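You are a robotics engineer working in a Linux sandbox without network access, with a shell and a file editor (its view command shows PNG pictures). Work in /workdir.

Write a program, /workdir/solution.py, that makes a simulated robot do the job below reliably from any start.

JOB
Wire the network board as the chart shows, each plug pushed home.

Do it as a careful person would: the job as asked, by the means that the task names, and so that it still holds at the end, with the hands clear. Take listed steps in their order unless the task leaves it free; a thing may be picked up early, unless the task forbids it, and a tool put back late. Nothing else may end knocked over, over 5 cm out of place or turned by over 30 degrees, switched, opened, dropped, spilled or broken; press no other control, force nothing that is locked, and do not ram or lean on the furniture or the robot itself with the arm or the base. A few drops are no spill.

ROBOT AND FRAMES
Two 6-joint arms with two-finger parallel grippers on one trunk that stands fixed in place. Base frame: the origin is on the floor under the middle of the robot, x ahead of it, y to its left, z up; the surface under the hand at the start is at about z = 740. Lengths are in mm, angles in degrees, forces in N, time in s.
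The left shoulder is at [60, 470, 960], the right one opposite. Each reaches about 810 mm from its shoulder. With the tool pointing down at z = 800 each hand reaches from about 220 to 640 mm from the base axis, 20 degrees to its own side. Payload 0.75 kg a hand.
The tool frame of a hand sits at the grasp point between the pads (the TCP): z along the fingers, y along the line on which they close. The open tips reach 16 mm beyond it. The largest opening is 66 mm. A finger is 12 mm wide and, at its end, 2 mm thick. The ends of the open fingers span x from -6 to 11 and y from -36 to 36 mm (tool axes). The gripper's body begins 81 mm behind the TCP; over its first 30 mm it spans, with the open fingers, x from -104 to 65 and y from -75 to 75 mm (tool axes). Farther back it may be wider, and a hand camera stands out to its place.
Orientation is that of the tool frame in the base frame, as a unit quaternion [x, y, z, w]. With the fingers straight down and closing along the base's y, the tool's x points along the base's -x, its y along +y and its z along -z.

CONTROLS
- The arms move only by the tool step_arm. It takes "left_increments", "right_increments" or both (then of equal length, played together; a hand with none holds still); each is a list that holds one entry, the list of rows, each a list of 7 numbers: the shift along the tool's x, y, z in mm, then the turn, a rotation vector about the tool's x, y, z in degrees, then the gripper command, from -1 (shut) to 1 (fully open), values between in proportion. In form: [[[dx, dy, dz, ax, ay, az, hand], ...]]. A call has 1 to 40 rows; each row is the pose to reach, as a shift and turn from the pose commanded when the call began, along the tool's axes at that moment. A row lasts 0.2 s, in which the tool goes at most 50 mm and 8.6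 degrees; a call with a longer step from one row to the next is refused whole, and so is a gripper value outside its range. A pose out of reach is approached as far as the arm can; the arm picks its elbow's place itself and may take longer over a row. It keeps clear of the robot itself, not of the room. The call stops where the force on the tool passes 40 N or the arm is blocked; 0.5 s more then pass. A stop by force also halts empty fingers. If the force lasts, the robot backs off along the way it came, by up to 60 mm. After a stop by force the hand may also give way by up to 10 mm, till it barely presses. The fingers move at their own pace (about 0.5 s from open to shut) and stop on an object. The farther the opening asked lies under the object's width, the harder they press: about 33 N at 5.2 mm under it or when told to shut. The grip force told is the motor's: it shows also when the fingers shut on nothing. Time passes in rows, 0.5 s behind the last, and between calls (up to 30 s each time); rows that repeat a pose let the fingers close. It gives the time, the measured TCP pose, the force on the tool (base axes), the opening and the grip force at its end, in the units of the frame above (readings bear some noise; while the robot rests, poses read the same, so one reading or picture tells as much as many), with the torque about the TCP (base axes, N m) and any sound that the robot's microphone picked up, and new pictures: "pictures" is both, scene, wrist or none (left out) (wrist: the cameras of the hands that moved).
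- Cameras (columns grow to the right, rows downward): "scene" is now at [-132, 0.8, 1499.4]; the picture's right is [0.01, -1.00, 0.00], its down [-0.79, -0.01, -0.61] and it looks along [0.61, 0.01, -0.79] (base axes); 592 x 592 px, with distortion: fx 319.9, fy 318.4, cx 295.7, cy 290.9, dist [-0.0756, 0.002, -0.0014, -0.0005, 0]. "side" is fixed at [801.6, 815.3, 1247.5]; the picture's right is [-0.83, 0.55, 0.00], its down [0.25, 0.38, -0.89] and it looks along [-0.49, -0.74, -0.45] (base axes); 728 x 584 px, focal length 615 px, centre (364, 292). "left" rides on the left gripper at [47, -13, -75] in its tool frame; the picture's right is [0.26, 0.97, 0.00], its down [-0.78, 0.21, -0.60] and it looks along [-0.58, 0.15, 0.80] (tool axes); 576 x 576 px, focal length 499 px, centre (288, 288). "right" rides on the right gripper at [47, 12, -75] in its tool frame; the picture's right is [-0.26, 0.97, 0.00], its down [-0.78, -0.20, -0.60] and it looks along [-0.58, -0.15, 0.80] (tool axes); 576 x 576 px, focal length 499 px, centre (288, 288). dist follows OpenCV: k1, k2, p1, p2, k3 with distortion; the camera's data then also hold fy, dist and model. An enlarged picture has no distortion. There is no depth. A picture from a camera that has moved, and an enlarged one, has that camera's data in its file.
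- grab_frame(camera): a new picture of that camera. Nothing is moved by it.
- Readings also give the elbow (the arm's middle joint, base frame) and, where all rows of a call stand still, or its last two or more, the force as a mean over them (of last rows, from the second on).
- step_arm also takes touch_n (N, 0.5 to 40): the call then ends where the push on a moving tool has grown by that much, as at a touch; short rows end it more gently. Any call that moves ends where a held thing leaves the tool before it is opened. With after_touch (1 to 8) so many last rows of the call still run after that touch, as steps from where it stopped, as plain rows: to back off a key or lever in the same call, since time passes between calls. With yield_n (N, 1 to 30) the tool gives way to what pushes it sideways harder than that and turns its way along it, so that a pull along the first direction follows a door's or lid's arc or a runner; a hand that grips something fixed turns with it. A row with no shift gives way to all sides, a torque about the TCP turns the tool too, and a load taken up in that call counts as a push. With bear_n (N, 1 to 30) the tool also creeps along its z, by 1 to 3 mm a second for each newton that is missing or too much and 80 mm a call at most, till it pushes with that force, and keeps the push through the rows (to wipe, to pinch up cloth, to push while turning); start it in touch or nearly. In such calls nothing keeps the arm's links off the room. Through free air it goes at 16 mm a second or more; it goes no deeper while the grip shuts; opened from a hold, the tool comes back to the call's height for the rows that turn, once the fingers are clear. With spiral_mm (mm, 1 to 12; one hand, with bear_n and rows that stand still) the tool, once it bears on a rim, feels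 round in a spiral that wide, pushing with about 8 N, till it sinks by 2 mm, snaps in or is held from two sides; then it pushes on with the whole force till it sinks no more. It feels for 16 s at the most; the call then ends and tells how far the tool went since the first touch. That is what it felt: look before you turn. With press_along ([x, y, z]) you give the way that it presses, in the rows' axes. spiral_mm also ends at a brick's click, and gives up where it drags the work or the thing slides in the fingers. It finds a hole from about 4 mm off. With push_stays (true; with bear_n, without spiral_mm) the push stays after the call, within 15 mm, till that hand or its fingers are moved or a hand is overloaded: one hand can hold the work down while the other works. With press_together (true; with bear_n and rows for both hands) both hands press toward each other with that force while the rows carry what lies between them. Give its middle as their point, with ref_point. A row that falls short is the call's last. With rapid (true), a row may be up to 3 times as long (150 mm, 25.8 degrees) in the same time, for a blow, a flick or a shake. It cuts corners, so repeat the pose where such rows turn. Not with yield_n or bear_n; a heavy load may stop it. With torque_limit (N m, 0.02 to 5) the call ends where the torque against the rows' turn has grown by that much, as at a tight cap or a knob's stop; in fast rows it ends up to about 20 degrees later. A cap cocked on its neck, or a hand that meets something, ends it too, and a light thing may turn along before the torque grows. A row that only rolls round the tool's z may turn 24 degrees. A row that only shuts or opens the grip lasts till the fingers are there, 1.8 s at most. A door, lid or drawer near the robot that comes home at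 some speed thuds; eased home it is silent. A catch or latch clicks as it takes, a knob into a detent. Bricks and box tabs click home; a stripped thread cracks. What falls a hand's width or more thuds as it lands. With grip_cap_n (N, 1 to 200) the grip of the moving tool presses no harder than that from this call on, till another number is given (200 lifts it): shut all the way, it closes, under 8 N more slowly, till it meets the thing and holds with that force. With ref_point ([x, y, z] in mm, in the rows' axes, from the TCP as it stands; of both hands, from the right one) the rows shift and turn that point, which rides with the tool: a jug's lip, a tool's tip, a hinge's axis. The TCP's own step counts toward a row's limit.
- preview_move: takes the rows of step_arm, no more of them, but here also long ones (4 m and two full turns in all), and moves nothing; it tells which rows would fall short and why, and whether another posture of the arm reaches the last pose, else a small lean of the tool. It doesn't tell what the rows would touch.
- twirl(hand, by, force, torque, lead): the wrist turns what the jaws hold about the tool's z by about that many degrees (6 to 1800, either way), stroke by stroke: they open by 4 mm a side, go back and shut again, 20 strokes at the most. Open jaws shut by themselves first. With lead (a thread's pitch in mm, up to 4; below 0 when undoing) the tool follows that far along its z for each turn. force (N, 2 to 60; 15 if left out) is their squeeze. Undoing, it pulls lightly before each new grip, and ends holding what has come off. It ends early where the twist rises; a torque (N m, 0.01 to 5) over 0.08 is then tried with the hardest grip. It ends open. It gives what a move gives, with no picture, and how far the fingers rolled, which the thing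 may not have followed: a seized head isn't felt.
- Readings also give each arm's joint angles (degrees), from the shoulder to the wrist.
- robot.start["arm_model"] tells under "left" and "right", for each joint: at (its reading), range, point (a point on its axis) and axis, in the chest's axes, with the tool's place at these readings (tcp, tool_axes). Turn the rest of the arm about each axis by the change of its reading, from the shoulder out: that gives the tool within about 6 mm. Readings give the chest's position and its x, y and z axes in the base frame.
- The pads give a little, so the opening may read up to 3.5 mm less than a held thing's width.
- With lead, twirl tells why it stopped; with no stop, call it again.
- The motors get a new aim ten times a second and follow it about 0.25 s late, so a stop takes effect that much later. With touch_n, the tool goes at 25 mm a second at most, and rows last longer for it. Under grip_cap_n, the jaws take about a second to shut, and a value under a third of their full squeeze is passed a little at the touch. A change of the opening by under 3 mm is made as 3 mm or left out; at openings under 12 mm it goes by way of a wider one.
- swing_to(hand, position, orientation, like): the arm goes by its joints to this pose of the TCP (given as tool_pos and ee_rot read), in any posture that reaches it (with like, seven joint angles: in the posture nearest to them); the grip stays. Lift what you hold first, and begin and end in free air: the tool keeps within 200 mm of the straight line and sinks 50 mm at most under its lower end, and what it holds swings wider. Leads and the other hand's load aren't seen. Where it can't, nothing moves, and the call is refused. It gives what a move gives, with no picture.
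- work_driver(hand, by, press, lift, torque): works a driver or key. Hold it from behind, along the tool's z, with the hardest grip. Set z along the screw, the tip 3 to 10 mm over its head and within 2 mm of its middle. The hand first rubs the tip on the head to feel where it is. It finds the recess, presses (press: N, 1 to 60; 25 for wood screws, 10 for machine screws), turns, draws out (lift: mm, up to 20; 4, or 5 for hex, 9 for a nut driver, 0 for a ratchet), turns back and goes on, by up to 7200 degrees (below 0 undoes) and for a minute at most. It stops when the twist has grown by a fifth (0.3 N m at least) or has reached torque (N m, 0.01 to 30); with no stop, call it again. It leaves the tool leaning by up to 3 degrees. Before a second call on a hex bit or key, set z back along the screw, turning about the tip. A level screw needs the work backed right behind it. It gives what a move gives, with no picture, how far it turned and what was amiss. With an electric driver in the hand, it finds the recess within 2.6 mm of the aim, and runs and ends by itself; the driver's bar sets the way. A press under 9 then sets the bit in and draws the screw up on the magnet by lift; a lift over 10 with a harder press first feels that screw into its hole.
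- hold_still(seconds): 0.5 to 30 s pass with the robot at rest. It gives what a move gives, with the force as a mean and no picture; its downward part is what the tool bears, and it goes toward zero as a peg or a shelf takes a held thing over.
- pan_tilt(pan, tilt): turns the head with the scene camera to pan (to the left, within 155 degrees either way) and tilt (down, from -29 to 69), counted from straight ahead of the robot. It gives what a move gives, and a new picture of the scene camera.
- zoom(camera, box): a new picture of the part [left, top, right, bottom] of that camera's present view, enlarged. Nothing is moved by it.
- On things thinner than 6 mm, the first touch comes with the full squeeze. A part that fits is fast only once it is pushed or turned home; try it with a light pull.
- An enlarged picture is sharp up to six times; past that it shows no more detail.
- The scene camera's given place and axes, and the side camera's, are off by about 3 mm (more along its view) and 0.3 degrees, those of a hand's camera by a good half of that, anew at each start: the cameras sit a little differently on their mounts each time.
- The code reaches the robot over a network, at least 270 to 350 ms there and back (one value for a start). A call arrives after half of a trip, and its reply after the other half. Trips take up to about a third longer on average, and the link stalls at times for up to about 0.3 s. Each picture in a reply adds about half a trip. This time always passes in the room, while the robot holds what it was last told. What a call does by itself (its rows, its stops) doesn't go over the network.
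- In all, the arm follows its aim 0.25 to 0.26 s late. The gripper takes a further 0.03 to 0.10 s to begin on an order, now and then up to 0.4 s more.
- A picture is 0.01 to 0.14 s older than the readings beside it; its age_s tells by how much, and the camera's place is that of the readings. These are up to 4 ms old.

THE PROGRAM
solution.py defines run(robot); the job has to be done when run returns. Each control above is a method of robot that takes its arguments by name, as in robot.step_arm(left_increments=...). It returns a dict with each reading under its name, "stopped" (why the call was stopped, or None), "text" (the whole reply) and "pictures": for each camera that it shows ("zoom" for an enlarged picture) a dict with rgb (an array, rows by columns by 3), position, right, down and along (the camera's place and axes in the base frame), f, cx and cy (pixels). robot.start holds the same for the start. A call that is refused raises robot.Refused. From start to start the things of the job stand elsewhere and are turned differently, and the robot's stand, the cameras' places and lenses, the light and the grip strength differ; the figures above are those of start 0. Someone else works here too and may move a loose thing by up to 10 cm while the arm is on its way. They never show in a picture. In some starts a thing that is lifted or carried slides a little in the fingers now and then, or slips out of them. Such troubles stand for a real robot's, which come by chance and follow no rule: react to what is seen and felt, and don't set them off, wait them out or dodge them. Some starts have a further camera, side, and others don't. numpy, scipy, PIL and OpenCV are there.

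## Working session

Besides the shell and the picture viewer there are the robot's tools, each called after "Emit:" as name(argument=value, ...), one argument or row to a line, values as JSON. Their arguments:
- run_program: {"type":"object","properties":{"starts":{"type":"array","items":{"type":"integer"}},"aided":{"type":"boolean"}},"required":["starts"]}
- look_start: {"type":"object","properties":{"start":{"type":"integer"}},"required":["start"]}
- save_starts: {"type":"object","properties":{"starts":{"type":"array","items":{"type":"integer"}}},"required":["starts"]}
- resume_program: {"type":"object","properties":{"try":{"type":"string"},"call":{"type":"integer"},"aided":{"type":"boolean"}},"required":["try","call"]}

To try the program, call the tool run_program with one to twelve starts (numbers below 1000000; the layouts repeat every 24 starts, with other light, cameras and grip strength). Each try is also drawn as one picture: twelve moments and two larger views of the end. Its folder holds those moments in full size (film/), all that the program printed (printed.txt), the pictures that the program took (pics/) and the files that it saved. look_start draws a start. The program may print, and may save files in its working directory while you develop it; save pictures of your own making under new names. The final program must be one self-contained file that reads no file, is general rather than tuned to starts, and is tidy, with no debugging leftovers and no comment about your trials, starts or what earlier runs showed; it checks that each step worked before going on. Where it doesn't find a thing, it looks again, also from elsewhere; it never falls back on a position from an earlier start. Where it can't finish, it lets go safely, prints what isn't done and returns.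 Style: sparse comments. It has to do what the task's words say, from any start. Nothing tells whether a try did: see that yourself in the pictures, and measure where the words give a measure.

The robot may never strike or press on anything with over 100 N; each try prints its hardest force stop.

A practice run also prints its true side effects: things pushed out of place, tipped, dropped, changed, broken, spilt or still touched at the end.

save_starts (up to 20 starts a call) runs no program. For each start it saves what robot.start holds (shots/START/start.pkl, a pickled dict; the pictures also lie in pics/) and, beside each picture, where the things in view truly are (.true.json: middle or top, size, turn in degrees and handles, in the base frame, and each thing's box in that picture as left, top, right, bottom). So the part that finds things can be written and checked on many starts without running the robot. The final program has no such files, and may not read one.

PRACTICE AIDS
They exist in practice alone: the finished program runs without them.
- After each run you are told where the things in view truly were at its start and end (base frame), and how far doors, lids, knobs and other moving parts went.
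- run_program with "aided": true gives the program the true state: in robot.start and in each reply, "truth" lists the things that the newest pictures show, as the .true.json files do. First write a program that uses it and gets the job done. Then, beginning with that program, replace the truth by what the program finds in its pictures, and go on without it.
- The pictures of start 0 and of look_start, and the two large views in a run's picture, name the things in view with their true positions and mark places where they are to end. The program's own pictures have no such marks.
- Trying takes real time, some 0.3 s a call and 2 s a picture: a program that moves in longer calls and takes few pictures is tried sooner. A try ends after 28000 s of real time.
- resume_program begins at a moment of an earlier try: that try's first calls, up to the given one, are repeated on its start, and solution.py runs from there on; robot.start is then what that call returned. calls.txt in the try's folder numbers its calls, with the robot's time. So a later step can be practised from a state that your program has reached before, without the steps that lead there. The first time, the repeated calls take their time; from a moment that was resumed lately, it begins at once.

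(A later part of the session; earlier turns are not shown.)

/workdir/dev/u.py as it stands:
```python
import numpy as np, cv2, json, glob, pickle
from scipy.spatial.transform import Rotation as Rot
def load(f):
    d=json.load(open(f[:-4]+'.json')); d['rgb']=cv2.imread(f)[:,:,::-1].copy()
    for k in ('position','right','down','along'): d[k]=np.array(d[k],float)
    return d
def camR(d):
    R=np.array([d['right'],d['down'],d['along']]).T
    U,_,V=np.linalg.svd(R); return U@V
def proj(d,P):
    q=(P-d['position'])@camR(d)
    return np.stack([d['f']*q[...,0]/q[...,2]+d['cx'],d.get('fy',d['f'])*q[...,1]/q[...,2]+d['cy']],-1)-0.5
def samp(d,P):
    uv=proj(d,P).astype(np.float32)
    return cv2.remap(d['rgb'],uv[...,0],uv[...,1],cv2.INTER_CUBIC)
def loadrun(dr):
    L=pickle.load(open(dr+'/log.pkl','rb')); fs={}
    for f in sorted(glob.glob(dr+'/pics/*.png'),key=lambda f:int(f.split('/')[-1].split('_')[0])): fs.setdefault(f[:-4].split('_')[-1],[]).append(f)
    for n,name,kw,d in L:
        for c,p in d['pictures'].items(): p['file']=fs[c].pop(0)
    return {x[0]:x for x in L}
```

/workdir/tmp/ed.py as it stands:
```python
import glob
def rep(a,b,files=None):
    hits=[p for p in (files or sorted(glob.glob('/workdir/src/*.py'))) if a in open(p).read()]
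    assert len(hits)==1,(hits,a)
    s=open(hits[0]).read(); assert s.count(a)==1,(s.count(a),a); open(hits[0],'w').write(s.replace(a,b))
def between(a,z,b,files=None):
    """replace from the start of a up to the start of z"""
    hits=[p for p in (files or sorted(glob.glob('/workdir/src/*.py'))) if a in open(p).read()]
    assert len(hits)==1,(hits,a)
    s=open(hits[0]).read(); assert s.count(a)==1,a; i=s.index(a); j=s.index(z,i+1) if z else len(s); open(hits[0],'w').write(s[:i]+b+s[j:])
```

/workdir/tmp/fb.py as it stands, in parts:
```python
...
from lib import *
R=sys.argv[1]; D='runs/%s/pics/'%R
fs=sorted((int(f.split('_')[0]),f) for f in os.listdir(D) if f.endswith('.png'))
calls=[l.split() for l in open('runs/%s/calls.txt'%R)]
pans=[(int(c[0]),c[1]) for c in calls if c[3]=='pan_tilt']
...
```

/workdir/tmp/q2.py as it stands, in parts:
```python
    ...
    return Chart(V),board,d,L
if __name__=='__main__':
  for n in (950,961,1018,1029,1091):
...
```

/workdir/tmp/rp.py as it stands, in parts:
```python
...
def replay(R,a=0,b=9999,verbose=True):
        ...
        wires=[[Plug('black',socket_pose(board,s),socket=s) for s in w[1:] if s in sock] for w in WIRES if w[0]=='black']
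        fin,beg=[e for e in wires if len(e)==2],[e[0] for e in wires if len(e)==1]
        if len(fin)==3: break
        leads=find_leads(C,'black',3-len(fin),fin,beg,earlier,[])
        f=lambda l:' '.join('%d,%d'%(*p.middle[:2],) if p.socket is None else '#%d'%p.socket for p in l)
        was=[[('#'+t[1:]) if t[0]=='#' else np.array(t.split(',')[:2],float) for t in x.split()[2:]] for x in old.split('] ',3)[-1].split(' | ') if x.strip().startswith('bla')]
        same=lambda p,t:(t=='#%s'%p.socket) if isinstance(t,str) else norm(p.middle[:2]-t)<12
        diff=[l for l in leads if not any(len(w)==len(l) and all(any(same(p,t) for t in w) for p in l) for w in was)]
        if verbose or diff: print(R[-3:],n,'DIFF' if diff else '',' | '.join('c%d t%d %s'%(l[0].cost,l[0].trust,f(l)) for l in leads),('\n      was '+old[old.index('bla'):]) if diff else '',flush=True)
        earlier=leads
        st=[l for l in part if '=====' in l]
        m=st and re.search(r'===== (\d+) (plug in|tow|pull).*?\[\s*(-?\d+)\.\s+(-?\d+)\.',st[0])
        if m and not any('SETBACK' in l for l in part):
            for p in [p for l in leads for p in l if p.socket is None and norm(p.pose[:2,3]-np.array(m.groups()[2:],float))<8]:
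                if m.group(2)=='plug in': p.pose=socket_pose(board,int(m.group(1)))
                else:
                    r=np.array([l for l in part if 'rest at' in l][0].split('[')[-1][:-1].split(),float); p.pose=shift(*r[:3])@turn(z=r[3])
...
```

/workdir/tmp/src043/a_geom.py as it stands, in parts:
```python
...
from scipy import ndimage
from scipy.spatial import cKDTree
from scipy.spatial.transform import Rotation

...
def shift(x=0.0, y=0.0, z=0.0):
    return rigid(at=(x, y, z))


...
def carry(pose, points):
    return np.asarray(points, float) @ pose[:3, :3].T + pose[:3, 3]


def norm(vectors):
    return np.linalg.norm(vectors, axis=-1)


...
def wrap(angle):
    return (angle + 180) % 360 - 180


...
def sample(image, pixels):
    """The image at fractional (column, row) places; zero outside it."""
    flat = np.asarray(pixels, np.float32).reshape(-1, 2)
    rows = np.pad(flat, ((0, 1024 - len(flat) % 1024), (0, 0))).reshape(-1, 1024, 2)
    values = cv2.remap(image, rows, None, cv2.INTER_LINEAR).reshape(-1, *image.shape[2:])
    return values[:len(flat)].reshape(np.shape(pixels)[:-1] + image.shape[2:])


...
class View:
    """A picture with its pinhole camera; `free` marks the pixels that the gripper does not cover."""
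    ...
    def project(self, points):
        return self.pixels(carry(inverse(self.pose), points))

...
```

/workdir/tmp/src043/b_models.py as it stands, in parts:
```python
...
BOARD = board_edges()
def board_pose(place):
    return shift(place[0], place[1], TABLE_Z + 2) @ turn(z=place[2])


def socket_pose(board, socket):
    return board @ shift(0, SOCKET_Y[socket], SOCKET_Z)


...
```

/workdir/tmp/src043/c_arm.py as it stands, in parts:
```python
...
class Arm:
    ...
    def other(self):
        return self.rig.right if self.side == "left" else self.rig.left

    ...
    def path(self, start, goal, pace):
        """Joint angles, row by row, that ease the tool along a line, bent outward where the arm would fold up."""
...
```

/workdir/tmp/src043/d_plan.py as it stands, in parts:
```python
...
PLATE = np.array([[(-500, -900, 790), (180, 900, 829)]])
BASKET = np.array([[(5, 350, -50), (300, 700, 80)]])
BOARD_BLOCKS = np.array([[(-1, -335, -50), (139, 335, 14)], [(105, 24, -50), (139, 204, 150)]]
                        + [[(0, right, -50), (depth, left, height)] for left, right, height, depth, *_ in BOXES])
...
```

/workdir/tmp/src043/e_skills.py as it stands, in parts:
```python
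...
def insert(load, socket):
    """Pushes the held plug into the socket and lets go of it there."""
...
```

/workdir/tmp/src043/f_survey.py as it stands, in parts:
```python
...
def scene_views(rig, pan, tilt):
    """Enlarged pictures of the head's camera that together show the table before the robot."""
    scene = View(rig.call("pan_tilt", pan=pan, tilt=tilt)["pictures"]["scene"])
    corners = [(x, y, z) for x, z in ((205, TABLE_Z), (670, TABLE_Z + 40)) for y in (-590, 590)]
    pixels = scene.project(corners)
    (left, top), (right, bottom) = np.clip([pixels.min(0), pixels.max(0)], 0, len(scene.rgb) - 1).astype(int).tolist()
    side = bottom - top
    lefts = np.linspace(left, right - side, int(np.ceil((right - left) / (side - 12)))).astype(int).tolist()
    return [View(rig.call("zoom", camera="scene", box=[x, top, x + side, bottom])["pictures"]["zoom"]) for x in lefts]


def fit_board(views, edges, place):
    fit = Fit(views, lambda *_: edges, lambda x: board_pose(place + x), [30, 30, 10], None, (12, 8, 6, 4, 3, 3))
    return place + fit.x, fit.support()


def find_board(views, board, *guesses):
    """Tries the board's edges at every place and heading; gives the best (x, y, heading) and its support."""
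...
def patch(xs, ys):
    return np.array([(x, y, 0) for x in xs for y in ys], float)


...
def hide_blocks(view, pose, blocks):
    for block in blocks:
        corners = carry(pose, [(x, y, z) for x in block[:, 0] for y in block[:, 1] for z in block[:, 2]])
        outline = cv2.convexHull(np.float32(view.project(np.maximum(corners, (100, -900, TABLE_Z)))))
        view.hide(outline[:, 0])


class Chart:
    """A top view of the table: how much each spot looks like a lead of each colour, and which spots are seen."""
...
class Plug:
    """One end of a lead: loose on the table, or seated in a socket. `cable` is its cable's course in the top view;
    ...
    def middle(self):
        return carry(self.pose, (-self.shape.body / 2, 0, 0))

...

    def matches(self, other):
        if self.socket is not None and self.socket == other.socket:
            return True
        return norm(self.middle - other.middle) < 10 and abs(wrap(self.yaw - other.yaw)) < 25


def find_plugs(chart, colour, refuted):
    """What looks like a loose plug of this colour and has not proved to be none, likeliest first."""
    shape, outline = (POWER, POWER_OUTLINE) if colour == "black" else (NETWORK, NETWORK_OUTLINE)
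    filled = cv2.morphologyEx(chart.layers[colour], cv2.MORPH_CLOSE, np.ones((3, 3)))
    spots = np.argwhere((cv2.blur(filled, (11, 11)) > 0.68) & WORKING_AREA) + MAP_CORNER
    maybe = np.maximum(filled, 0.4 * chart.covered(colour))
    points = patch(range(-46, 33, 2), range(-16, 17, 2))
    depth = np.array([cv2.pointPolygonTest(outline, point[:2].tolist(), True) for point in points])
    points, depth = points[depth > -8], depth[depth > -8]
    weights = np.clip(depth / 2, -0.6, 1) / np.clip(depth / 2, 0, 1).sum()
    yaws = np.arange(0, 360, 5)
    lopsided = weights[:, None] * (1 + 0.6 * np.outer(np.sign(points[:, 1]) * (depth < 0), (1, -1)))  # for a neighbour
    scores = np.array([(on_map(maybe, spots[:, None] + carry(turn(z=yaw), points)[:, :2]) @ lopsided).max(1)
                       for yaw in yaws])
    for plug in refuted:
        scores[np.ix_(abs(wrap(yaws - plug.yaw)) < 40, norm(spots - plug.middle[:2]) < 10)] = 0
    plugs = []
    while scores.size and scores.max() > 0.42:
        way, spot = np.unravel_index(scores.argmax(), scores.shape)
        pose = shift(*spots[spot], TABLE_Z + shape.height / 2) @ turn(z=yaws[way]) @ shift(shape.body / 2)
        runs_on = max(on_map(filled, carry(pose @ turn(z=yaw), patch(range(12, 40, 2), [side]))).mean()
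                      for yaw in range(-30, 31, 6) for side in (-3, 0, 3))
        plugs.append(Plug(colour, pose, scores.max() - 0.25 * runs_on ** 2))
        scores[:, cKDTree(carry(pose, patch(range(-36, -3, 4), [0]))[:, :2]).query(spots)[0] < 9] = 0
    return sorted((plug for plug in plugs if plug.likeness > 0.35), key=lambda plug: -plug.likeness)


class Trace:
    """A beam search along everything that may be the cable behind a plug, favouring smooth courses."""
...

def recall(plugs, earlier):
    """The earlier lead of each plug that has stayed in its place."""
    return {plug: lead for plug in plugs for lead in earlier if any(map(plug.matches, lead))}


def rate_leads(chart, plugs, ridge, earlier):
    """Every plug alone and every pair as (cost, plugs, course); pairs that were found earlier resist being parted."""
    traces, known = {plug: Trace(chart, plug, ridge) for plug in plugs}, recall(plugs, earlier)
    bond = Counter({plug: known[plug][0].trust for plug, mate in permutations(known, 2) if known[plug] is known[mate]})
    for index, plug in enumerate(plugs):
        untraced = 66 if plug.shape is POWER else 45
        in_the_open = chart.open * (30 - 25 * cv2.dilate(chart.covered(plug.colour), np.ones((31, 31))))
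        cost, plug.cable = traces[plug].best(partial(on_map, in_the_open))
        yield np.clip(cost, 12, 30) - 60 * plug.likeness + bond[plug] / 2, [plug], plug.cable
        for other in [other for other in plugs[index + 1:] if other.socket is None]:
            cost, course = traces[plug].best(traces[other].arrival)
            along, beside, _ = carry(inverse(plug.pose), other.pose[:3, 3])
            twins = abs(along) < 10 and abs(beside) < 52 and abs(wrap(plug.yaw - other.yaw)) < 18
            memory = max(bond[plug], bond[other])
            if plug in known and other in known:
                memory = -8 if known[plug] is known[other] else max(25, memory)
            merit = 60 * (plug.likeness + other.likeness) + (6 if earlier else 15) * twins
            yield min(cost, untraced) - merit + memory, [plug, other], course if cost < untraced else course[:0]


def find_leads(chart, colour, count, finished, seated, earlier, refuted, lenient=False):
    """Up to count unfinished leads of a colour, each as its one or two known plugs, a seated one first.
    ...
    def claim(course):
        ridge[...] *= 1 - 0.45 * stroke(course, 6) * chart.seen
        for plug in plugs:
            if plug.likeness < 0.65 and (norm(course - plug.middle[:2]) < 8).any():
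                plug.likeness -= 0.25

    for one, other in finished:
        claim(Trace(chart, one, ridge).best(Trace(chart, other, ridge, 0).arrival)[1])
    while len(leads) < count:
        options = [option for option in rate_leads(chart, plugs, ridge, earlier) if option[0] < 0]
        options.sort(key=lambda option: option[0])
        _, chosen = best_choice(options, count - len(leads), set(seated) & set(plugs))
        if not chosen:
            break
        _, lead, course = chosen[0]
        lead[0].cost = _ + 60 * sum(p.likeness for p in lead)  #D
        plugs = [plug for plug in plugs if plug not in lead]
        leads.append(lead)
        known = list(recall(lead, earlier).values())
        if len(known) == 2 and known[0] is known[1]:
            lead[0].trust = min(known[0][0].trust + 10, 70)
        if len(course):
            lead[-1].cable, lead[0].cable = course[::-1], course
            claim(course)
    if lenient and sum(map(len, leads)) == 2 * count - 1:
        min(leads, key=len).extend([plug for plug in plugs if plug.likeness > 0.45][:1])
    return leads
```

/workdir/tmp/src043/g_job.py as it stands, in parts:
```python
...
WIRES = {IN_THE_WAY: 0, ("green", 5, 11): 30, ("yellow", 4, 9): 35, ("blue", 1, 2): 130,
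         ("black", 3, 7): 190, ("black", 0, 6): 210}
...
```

View /workdir/tmp/m.png

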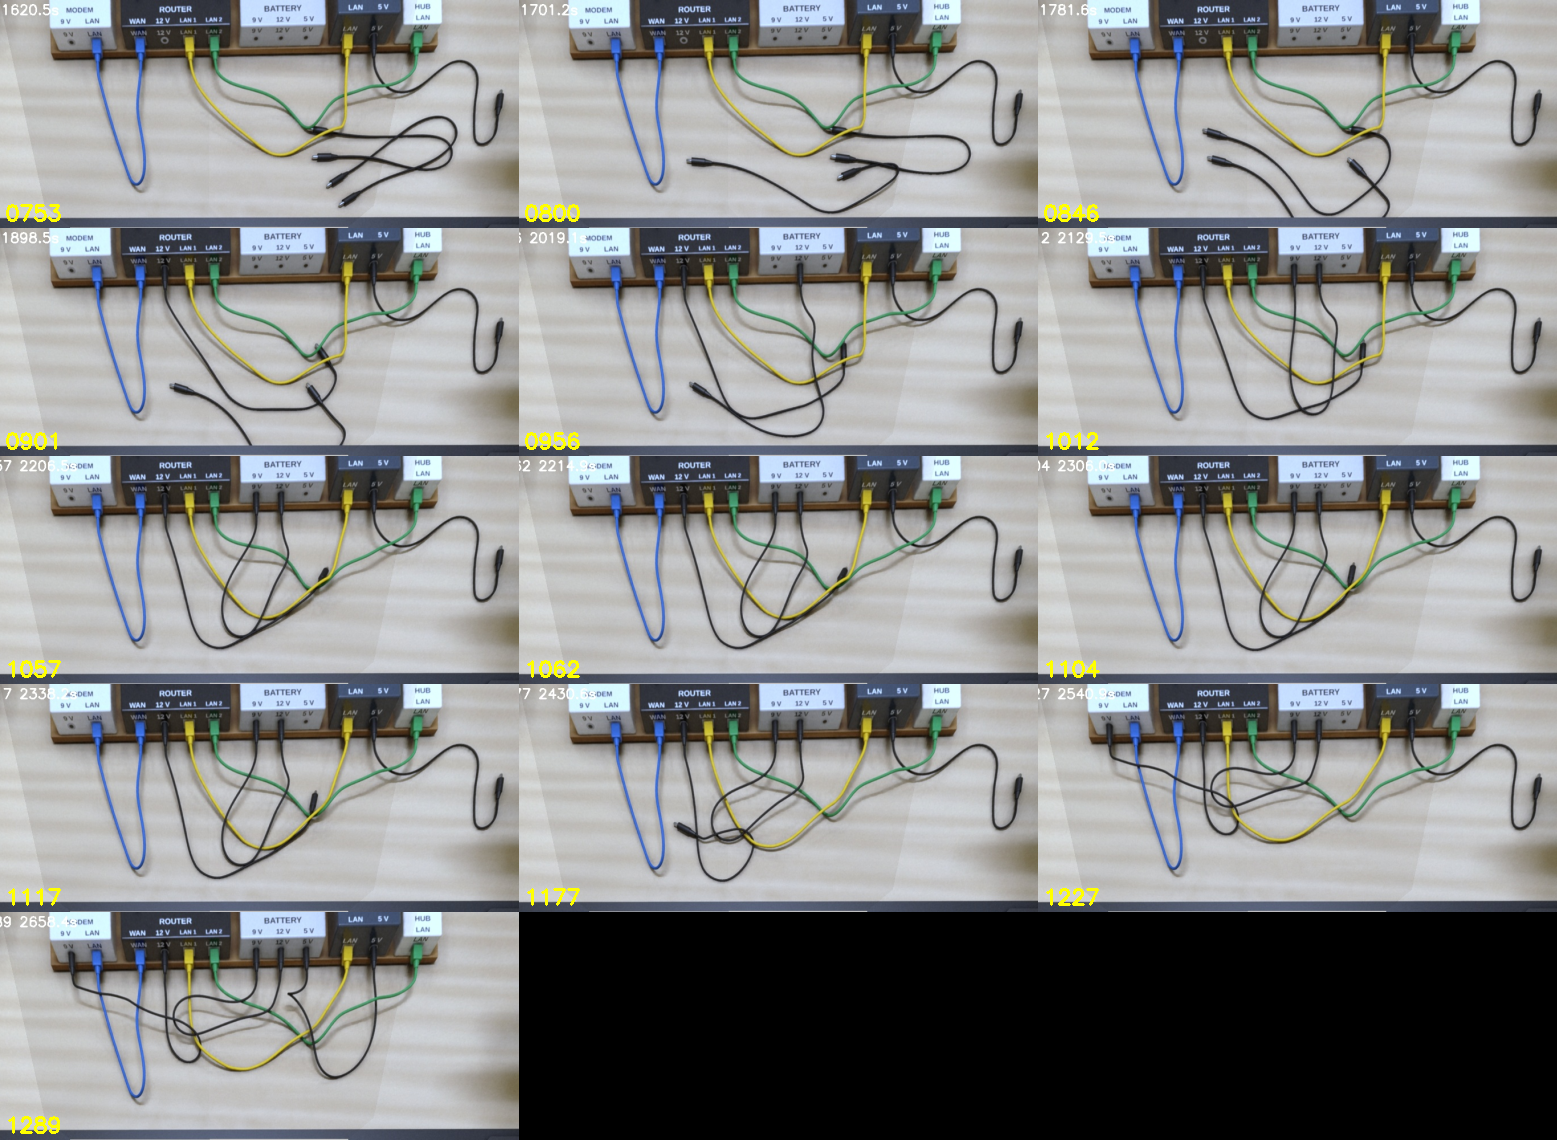

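```bash
cd /workdir; cat > tmp/rq.py <<'P'
"""rq.py [-v] RUN... : replay the black pairing on a final-build run (seated sockets and moved plug inferred)"""
import sys,os,json; sys.path.insert(0,'dev')
from lib import *
def surveys(R):
    cache='tmp/cache_%s.pkl'%R; D='runs/%s/pics/'%R
    fs=sorted((int(f.split('_')[0]),f) for f in os.listdir(D) if f.endswith('.png'))
    pans=[int(l.split()[0]) for l in open('runs/%s/calls.txt'%R) if 'pan_tilt' in l]; groups=[]
    for n,f in fs:
        if n and 'scene' in f: groups.append([])
        elif 'zoom' in f: groups[-1].append(f)
    def ld(f):
        d=json.load(open(D+f[:-3]+'json')); d['rgb']=cv2.imread(D+f)[:,:,::-1]; return View(d)
    if not os.path.exists(cache):
        place=None; out=[]
        for zs in groups:
            V=[ld(f) for f in zs]
            if place is None: place,s=find_board(V,BOARD)
            else:
                p,s=fit_board(V,BOARD,place); place,s=(p,s) if s>.85*last else find_board(V,BOARD,place)
            last=s; b=board_pose(place); dark={}
            for k in (0,3,6,7,8,10):
                P=socket_pose(b,k); v=min(V,key=lambda v:norm(v.project(P[:3,3])-len(v.rgb)/2))
                dark[k]=np.median(sample(v.rgb,v.project(carry(P,patch(range(-30,-17,2),(-1.5,0,1.5)))))[:,0])
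            out.append((place,dark))
        pickle.dump(out,open(cache,'wb'))
    out=pickle.load(open(cache,'rb')); first={}
    for k in out[0][1]:
        d=np.array([o[1][k] for o in out]); first[k]=1+int(np.argmax([(d[:i].mean()-d[i:].mean())*np.sqrt(i*(len(d)-i)) for i in range(1,len(d))]))
    for i,(c,zs) in enumerate(zip(pans,groups)):
        V=[ld(f) for f in zs]; b=board_pose(out[i][0])
        for v in V:
            for pose,blocks in ((shift(5),PLATE),(b,BOARD_BLOCKS),(b@shift(25),BASKET)): hide_blocks(v,pose,blocks)
        yield c,Chart(V),b,[k for k in first if first[k]<=i]
f=lambda l:' '.join('%d,%d'%(*p.middle[:2],) if p.socket is None else '#%d'%p.socket for p in l)
def replay(R):
    earlier=[]; had=[]; rows=[]
    for c,C,b,sock in surveys(R):
        wires=[[Plug('black',socket_pose(b,s),socket=s) for s in w[1:] if s in sock] for w in WIRES if w[0]=='black']
        fin,beg=[e for e in wires if len(e)==2],[e[0] for e in wires if len(e)==1]
        if len(fin)==3: break
        now=[p for p in find_plugs(C,'black',[]) if p.likeness>.6]; old=[p for l in earlier for p in l if p.socket is None]
        gap=lambda p,ps:min([norm(p.middle-q.middle) for q in ps]+[999])
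        new=[s for s in sock if s not in had]; had=sock
        if old:
            gone=max(old,key=lambda p:gap(p,now)+30*p.likeness)
            if new: gone.pose=socket_pose(b,new[0])
            elif now and gap(gone,now)>60:
                came=max(now,key=lambda p:gap(p,old))
                if gap(came,old)>60: gone.pose=shift(9,9)@came.pose
        earlier=find_leads(C,'black',3-len(fin),fin,beg,earlier,[])
        print(R[-3:],c,' | '.join('c%d t%d %s'%(l[0].cost,l[0].trust,f(l)) for l in earlier),flush=True)
if __name__=='__main__':
    for R in sys.argv[1:]: replay(R)
P
(python tmp/rq.py 043_start275 > tmp/a.txt & python tmp/rq.py 043_start282 > tmp/b.txt; wait); cat tmp/a.txt tmp/b.txt
```

```text
275 3 c-3 t20 420,-227 459,-217 | c-4 t20 282,-222 249,-244 | c3 t20 323,-196 363,-197
275 50 c-3 t30 282,-222 249,-243 | c4 t30 323,-197 363,-197 | c21 t20 420,-506 408,-245
275 96 c-3 t40 282,-222 249,-244 | c4 t40 323,-196 363,-197 | c16 t30 #10 417,-505
275 197 c-3 t50 282,-222 249,-243 | c5 t50 323,-196 363,-197 | c15 t40 #10 417,-505
275 245 c-4 t60 282,-222 249,-244 | c15 t50 #10 417,-505 | c4 t60 323,-200 363,-197
275 302 c-4 t70 282,-222 249,-243 | c2 t70 324,-201 363,-196 | c19 t60 #10 417,-505
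275 397 c-3 t70 282,-222 249,-243 | c3 t70 324,-201 361,-197 | c18 t70 #10 417,-505
275 445 c-4 t70 282,-222 249,-243 | c2 t70 324,-201 363,-196 | c17 t70 #10 417,-505
275 505 c-3 t70 282,-222 249,-243 | c16 t70 #10 417,-505 | c19 t20 324,-200 363,-215
275 600 c-3 t70 282,-222 249,-243 | c17 t70 #10 417,-505 | c11 t30 324,-200 363,-218
275 636 c-3 t70 282,-222 249,-243 | c17 t70 #10 417,-505 | c4 t40 324,-200 360,-209
275 727 c-3 t70 282,-222 249,-243 | c18 t70 #10 417,-505 | c19 t20 324,-201 363,-219
275 753 c-3 t70 282,-222 249,-244 | c17 t70 #10 417,-505 | c23 t20 324,-200
275 800 c16 t70 #10 417,-505 | c18 t20 314,53 293,-208 | c19 t20 322,-200
275 846 c17 t70 #10 418,-505 | c16 t20 363,61 305,-189 | c16 t20 315,50
275 901 c18 t70 #10 418,-505 | c26 t30 #3 305,-182 | c16 t20 317,51
275 956 c17 t70 #10 417,-505 | c47 t20 316,53 383,-201
275 1012 c17 t70 #10 417,-505 | c26 t30 #6 384,-201
275 1057 c17 t70 #10 417,-505 | c30 t20 #6
275 1062 c17 t70 #10 417,-505 | c30 t20 #6
275 1104 c17 t70 #10 417,-505 | c33 t20 #6 395,-181
275 1117 c17 t70 #10 417,-505 | c25 t30 #6 395,-181
275 1177 c17 t70 #10 417,-505 | c44 t20 #6 346,83
275 1227 c17 t70 #10 417,-505
282 3 c-8 t20 243,-126 283,-119 | c-6 t20 317,-146 358,-147 | c-3 t20 424,-169 459,-189
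282 50 c-8 t30 243,-126 283,-117 | c-3 t30 317,-146 358,-147 | c12 t20 434,-487 421,-176
282 97 c-8 t40 243,-125 281,-117 | c-7 t40 358,-147 318,-146 | c23 t20 #10 440,-491
282 195 c-7 t50 243,-124 281,-117 | c-6 t50 358,-146 318,-146 | c16 t30 #10 440,-491
282 292 c-8 t60 243,-124 281,-117 | c-7 t60 358,-147 318,-146 | c14 t40 #10 440,-491
282 343 c-8 t70 243,-125 281,-117 | c-6 t70 358,-146 318,-146 | c14 t50 #10 440,-491
282 444 c-7 t70 243,-125 281,-117 | c-7 t70 358,-146 318,-146 | c14 t60 #10 440,-491
282 488 c-8 t70 243,-124 281,-117 | c-6 t70 358,-147 318,-146 | c14 t70 #10 440,-491
282 547 c-8 t70 243,-124 281,-117 | c-7 t70 358,-147 318,-146 | c15 t70 #10 440,-491
282 655 c-9 t70 358,-146 318,-146 | c12 t70 #10 440,-491 | c58 t70 #3 281,-117
282 749 c-9 t70 358,-146 318,-146 | c11 t70 #10 440,-491 | c58 t70 #3 281,-117
282 806 c6 t70 #10 439,-491 | c4 t20 243,-125 282,-116
282 873 c18 t20 #10 418,-413 | c29 t20 329,101 251,-51
282 906 c14 t20 #10 334,171 | c25 t20 407,-374 254,-44
282 983 c8 t30 #10 337,164 | c19 t20 254,-44 234,-111
282 1035 c24 t20 #10 344,189 | c23 t20 328,21 234,-107
282 1092 c20 t20 #10 371,159 | c24 t20 #6
282 1143 c24 t20 #6 300,159 | c33 t30 #10 371,159
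282 1196 c13 t40 #10 374,159
```

```bash
cd /workdir && cat > tmp/p30.py <<'P'
from ed import *
rep('''from scipy.spatial import cKDTree
''','''from scipy.optimize import linear_sum_assignment
from scipy.spatial import cKDTree
''')
between('''    def matches(self, other):''','''

def find_plugs''','''    def remoteness(self, other):
        """How unlikely it is that the other plug has moved to this one's place; under 1 if it has hardly stirred."""
        if other.socket is not None:
            return 0 if self.socket == other.socket else np.inf
        return np.log(1 + (norm(self.middle - other.middle) / 10) ** 2 + (wrap(self.yaw - other.yaw) / 30) ** 2)
''')
between('''def recall(plugs, earlier):''','''    for index, plug in enumerate(plugs):''','''def recall(plugs, earlier, count):
    """The earlier lead of each plug, where the likeliest moves of all plugs leave little doubt.
    A plug that was not seen then may turn up anywhere."""
    places = [(old, lead) for lead in earlier + [[]] * (count - len(earlier)) for old in (lead + [None, None])[:2]]
    costs = np.array([[plug.remoteness(old) if old else 6 for old, _ in places] for plug in plugs])
    costs = np.minimum(0, costs.reshape(-1, len(places)) - [[13 * np.clip(plug.likeness, 0.4, 0.85) - 2.9] for plug in plugs])
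    best, known = linear_sum_assignment(costs), {}
    for row, column in zip(*best):
        (old, lead), without = places[column], costs.copy()
        without[row, [other is lead for _, other in places]] = 0
        if old and without[linear_sum_assignment(without)].sum() > costs[best].sum() + 1.5:
            known[plugs[row]] = lead
            if plugs[row].remoteness(old) > 1:
                lead[0].trust = min(lead[0].trust, 25)
    return known


def rate_leads(chart, plugs, ridge, known):
    """Every plug alone and every pair as (cost, plugs, course); pairs that were found earlier resist being parted."""
    traces = {plug: Trace(chart, plug, ridge) for plug in plugs}
    bond = Counter({plug: known[plug][0].trust for plug, mate in permutations(known, 2) if known[plug] is known[mate]})
''')
rep("(6 if earlier else 15) * twins","(6 if known else 15) * twins")
rep('''    while len(leads) < count:
        options = [option for option in rate_leads(chart, plugs, ridge, earlier) if option[0] < 0]
''','''    earlier = [lead for lead in earlier if lead[0].colour == colour
               and not any(end.socket == lead[0].socket for pair in finished for end in pair)]
    known = recall(plugs, earlier, count) if plugs else {}
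    while len(leads) < count:
        options = [option for option in rate_leads(chart, plugs, ridge, known) if option[0] < 0]
''')
rep('''        known = list(recall(lead, earlier).values())
        if len(known) == 2 and known[0] is known[1]:
            lead[0].trust = min(known[0][0].trust + 10, 70)
''','''        before = [known[plug] for plug in lead if plug in known]
        if len(before) == 2 and before[0] is before[1]:
            lead[0].trust = min(before[0][0].trust + 10, 70)
''')
rep('''    costs = np.array([[plug.remoteness(old) if old else 6 for old, _ in places] for plug in plugs])
    costs = np.minimum(0, costs.reshape(-1, len(places)) - [[13 * np.clip(plug.likeness, 0.4, 0.85) - 2.9] for plug in plugs])
''','''    costs = np.array([[plug.remoteness(old) if old else 6 for old, _ in places] for plug in plugs])
    costs = np.minimum(0, costs - [[13 * np.clip(plug.likeness, 0.4, 0.85) - 2.9] for plug in plugs])
''')
P
PYTHONPATH=tmp python tmp/p30.py; sed -i 's/))))\[:,0\])/)))).max(1))/' tmp/rq.py; grep -n "max(1)" tmp/rq.py | cut -c1-160; rm tmp/cache_*; (python tmp/rq.py 043_start275 > tmp/a.txt & python tmp/rq.py 043_start282 > tmp/b.txt; wait); tail -n +9 tmp/a.txt;  tail -n +9 tmp/b.txt
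```

```text
23:                dark[k]=np.median(sample(v.rgb,v.project(carry(P,patch(range(-30,-17,2),(-1.5,0,1.5))))).max(1))
275 505 c-3 t70 282,-222 249,-243 | c16 t70 #10 417,-505 | c11 t35 324,-200 363,-215
275 600 c-3 t70 282,-222 249,-243 | c17 t70 #10 417,-505 | c11 t45 324,-200 363,-218
275 636 c-3 t70 282,-222 249,-243 | c17 t70 #10 417,-505 | c4 t55 324,-200 360,-209
275 727 c-3 t70 282,-222 249,-243 | c18 t70 #10 417,-505 | c11 t65 324,-201 363,-219
275 753 c-3 t70 282,-222 249,-244 | c17 t70 #10 417,-505 | c23 t20 324,-200
275 800 c16 t70 #10 417,-505 | c18 t20 314,53 293,-208 | c19 t20 322,-200
275 846 c17 t70 #10 418,-505 | c16 t20 363,61 305,-189 | c16 t20 315,50
275 901 c18 t70 #10 418,-505 | c26 t30 #3 305,-182 | c16 t20 317,51
275 956 c17 t70 #10 417,-505 | c47 t20 316,53 383,-201
275 1012 c17 t70 #10 417,-505 | c26 t30 #6 384,-201
275 1057 c17 t70 #10 417,-505 | c30 t20 #6
275 1062 c17 t70 #10 417,-505 | c30 t20 #6
275 1104 c17 t70 #10 417,-505 | c33 t20 #6 395,-181
275 1117 c17 t70 #10 417,-505 | c25 t30 #6 395,-181
275 1177 c17 t70 #10 417,-505 | c36 t40 #6 346,83
275 1227 c17 t70 #10 417,-505
282 547 c-8 t70 243,-124 281,-117 | c-7 t70 358,-147 318,-146 | c15 t70 #10 440,-491
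282 655 c-9 t70 358,-146 318,-146 | c12 t70 #10 440,-491 | c58 t70 #3 281,-117
282 749 c-9 t70 358,-146 318,-146 | c11 t70 #10 440,-491 | c58 t70 #3 281,-117
282 806 c6 t70 #10 439,-491 | c4 t20 243,-125 282,-116
282 873 c6 t70 #10 329,101 | c8 t30 251,-51 232,-113
282 906 c8 t70 #10 407,-374 | c9 t40 254,-44 233,-112
282 983 c8 t70 #10 337,164 | c11 t50 254,-44 234,-111
282 1035 c16 t35 #10 344,189 | c23 t20 328,21 234,-107
282 1092 c12 t35 #10 371,159 | c24 t20 #6
282 1143 c24 t20 #6 300,159 | c33 t45 #10 371,159
282 1196 c13 t55 #10 374,159
```

```bash
cd /workdir && wc -l src/*.py && cat tmp/rq.py
```

```text
   218 src/a_geom.py
   141 src/b_models.py
   324 src/c_arm.py
   115 src/d_plan.py
   432 src/e_skills.py
   361 src/f_survey.py
   430 src/g_job.py
  2021 total
"""rq.py [-v] RUN... : replay the black pairing on a final-build run (seated sockets and moved plug inferred)"""
import sys,os,json; sys.path.insert(0,'dev')
from lib import *
def surveys(R):
    cache='tmp/cache_%s.pkl'%R; D='runs/%s/pics/'%R
    fs=sorted((int(f.split('_')[0]),f) for f in os.listdir(D) if f.endswith('.png'))
    pans=[int(l.split()[0]) for l in open('runs/%s/calls.txt'%R) if 'pan_tilt' in l]; groups=[]
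    for n,f in fs:
        if n and 'scene' in f: groups.append([])
        elif 'zoom' in f: groups[-1].append(f)
    def ld(f):
        d=json.load(open(D+f[:-3]+'json')); d['rgb']=cv2.imread(D+f)[:,:,::-1]; return View(d)
    if not os.path.exists(cache):
        place=None; out=[]
        for zs in groups:
            V=[ld(f) for f in zs]
            if place is None: place,s=find_board(V,BOARD)
            else:
                p,s=fit_board(V,BOARD,place); place,s=(p,s) if s>.85*last else find_board(V,BOARD,place)
            last=s; b=board_pose(place); dark={}
            for k in (0,3,6,7,8,10):
                P=socket_pose(b,k); v=min(V,key=lambda v:norm(v.project(P[:3,3])-len(v.rgb)/2))
                dark[k]=np.median(sample(v.rgb,v.project(carry(P,patch(range(-30,-17,2),(-1.5,0,1.5))))).max(1))
            out.append((place,dark))
        pickle.dump(out,open(cache,'wb'))
    out=pickle.load(open(cache,'rb')); first={}
    for k in out[0][1]:
        d=np.array([o[1][k] for o in out]); first[k]=1+int(np.argmax([(d[:i].mean()-d[i:].mean())*np.sqrt(i*(len(d)-i)) for i in range(1,len(d))]))
    for i,(c,zs) in enumerate(zip(pans,groups)):
        V=[ld(f) for f in zs]; b=board_pose(out[i][0])
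        for v in V:
            for pose,blocks in ((shift(5),PLATE),(b,BOARD_BLOCKS),(b@shift(25),BASKET)): hide_blocks(v,pose,blocks)
        yield c,Chart(V),b,[k for k in first if first[k]<=i]
f=lambda l:' '.join('%d,%d'%(*p.middle[:2],) if p.socket is None else '#%d'%p.socket for p in l)
def replay(R):
    earlier=[]; had=[]; rows=[]
    for c,C,b,sock in surveys(R):
        wires=[[Plug('black',socket_pose(b,s),socket=s) for s in w[1:] if s in sock] for w in WIRES if w[0]=='black']
        fin,beg=[e for e in wires if len(e)==2],[e[0] for e in wires if len(e)==1]
        if len(fin)==3: break
        now=[p for p in find_plugs(C,'black',[]) if p.likeness>.6]; old=[p for l in earlier for p in l if p.socket is None]
        gap=lambda p,ps:min([norm(p.middle-q.middle) for q in ps]+[999])
        new=[s for s in sock if s not in had]; had=sock
        if old:
            gone=max(old,key=lambda p:gap(p,now)+30*p.likeness)
            if new: gone.pose=socket_pose(b,new[0])
            elif now and gap(gone,now)>60:
                came=max(now,key=lambda p:gap(p,old))
                if gap(came,old)>60: gone.pose=shift(9,9)@came.pose
        earlier=find_leads(C,'black',3-len(fin),fin,beg,earlier,[])
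        print(R[-3:],c,' | '.join('c%d t%d %s'%(l[0].cost,l[0].trust,f(l)) for l in earlier),flush=True)
if __name__=='__main__':
    for R in sys.argv[1:]: replay(R)
```

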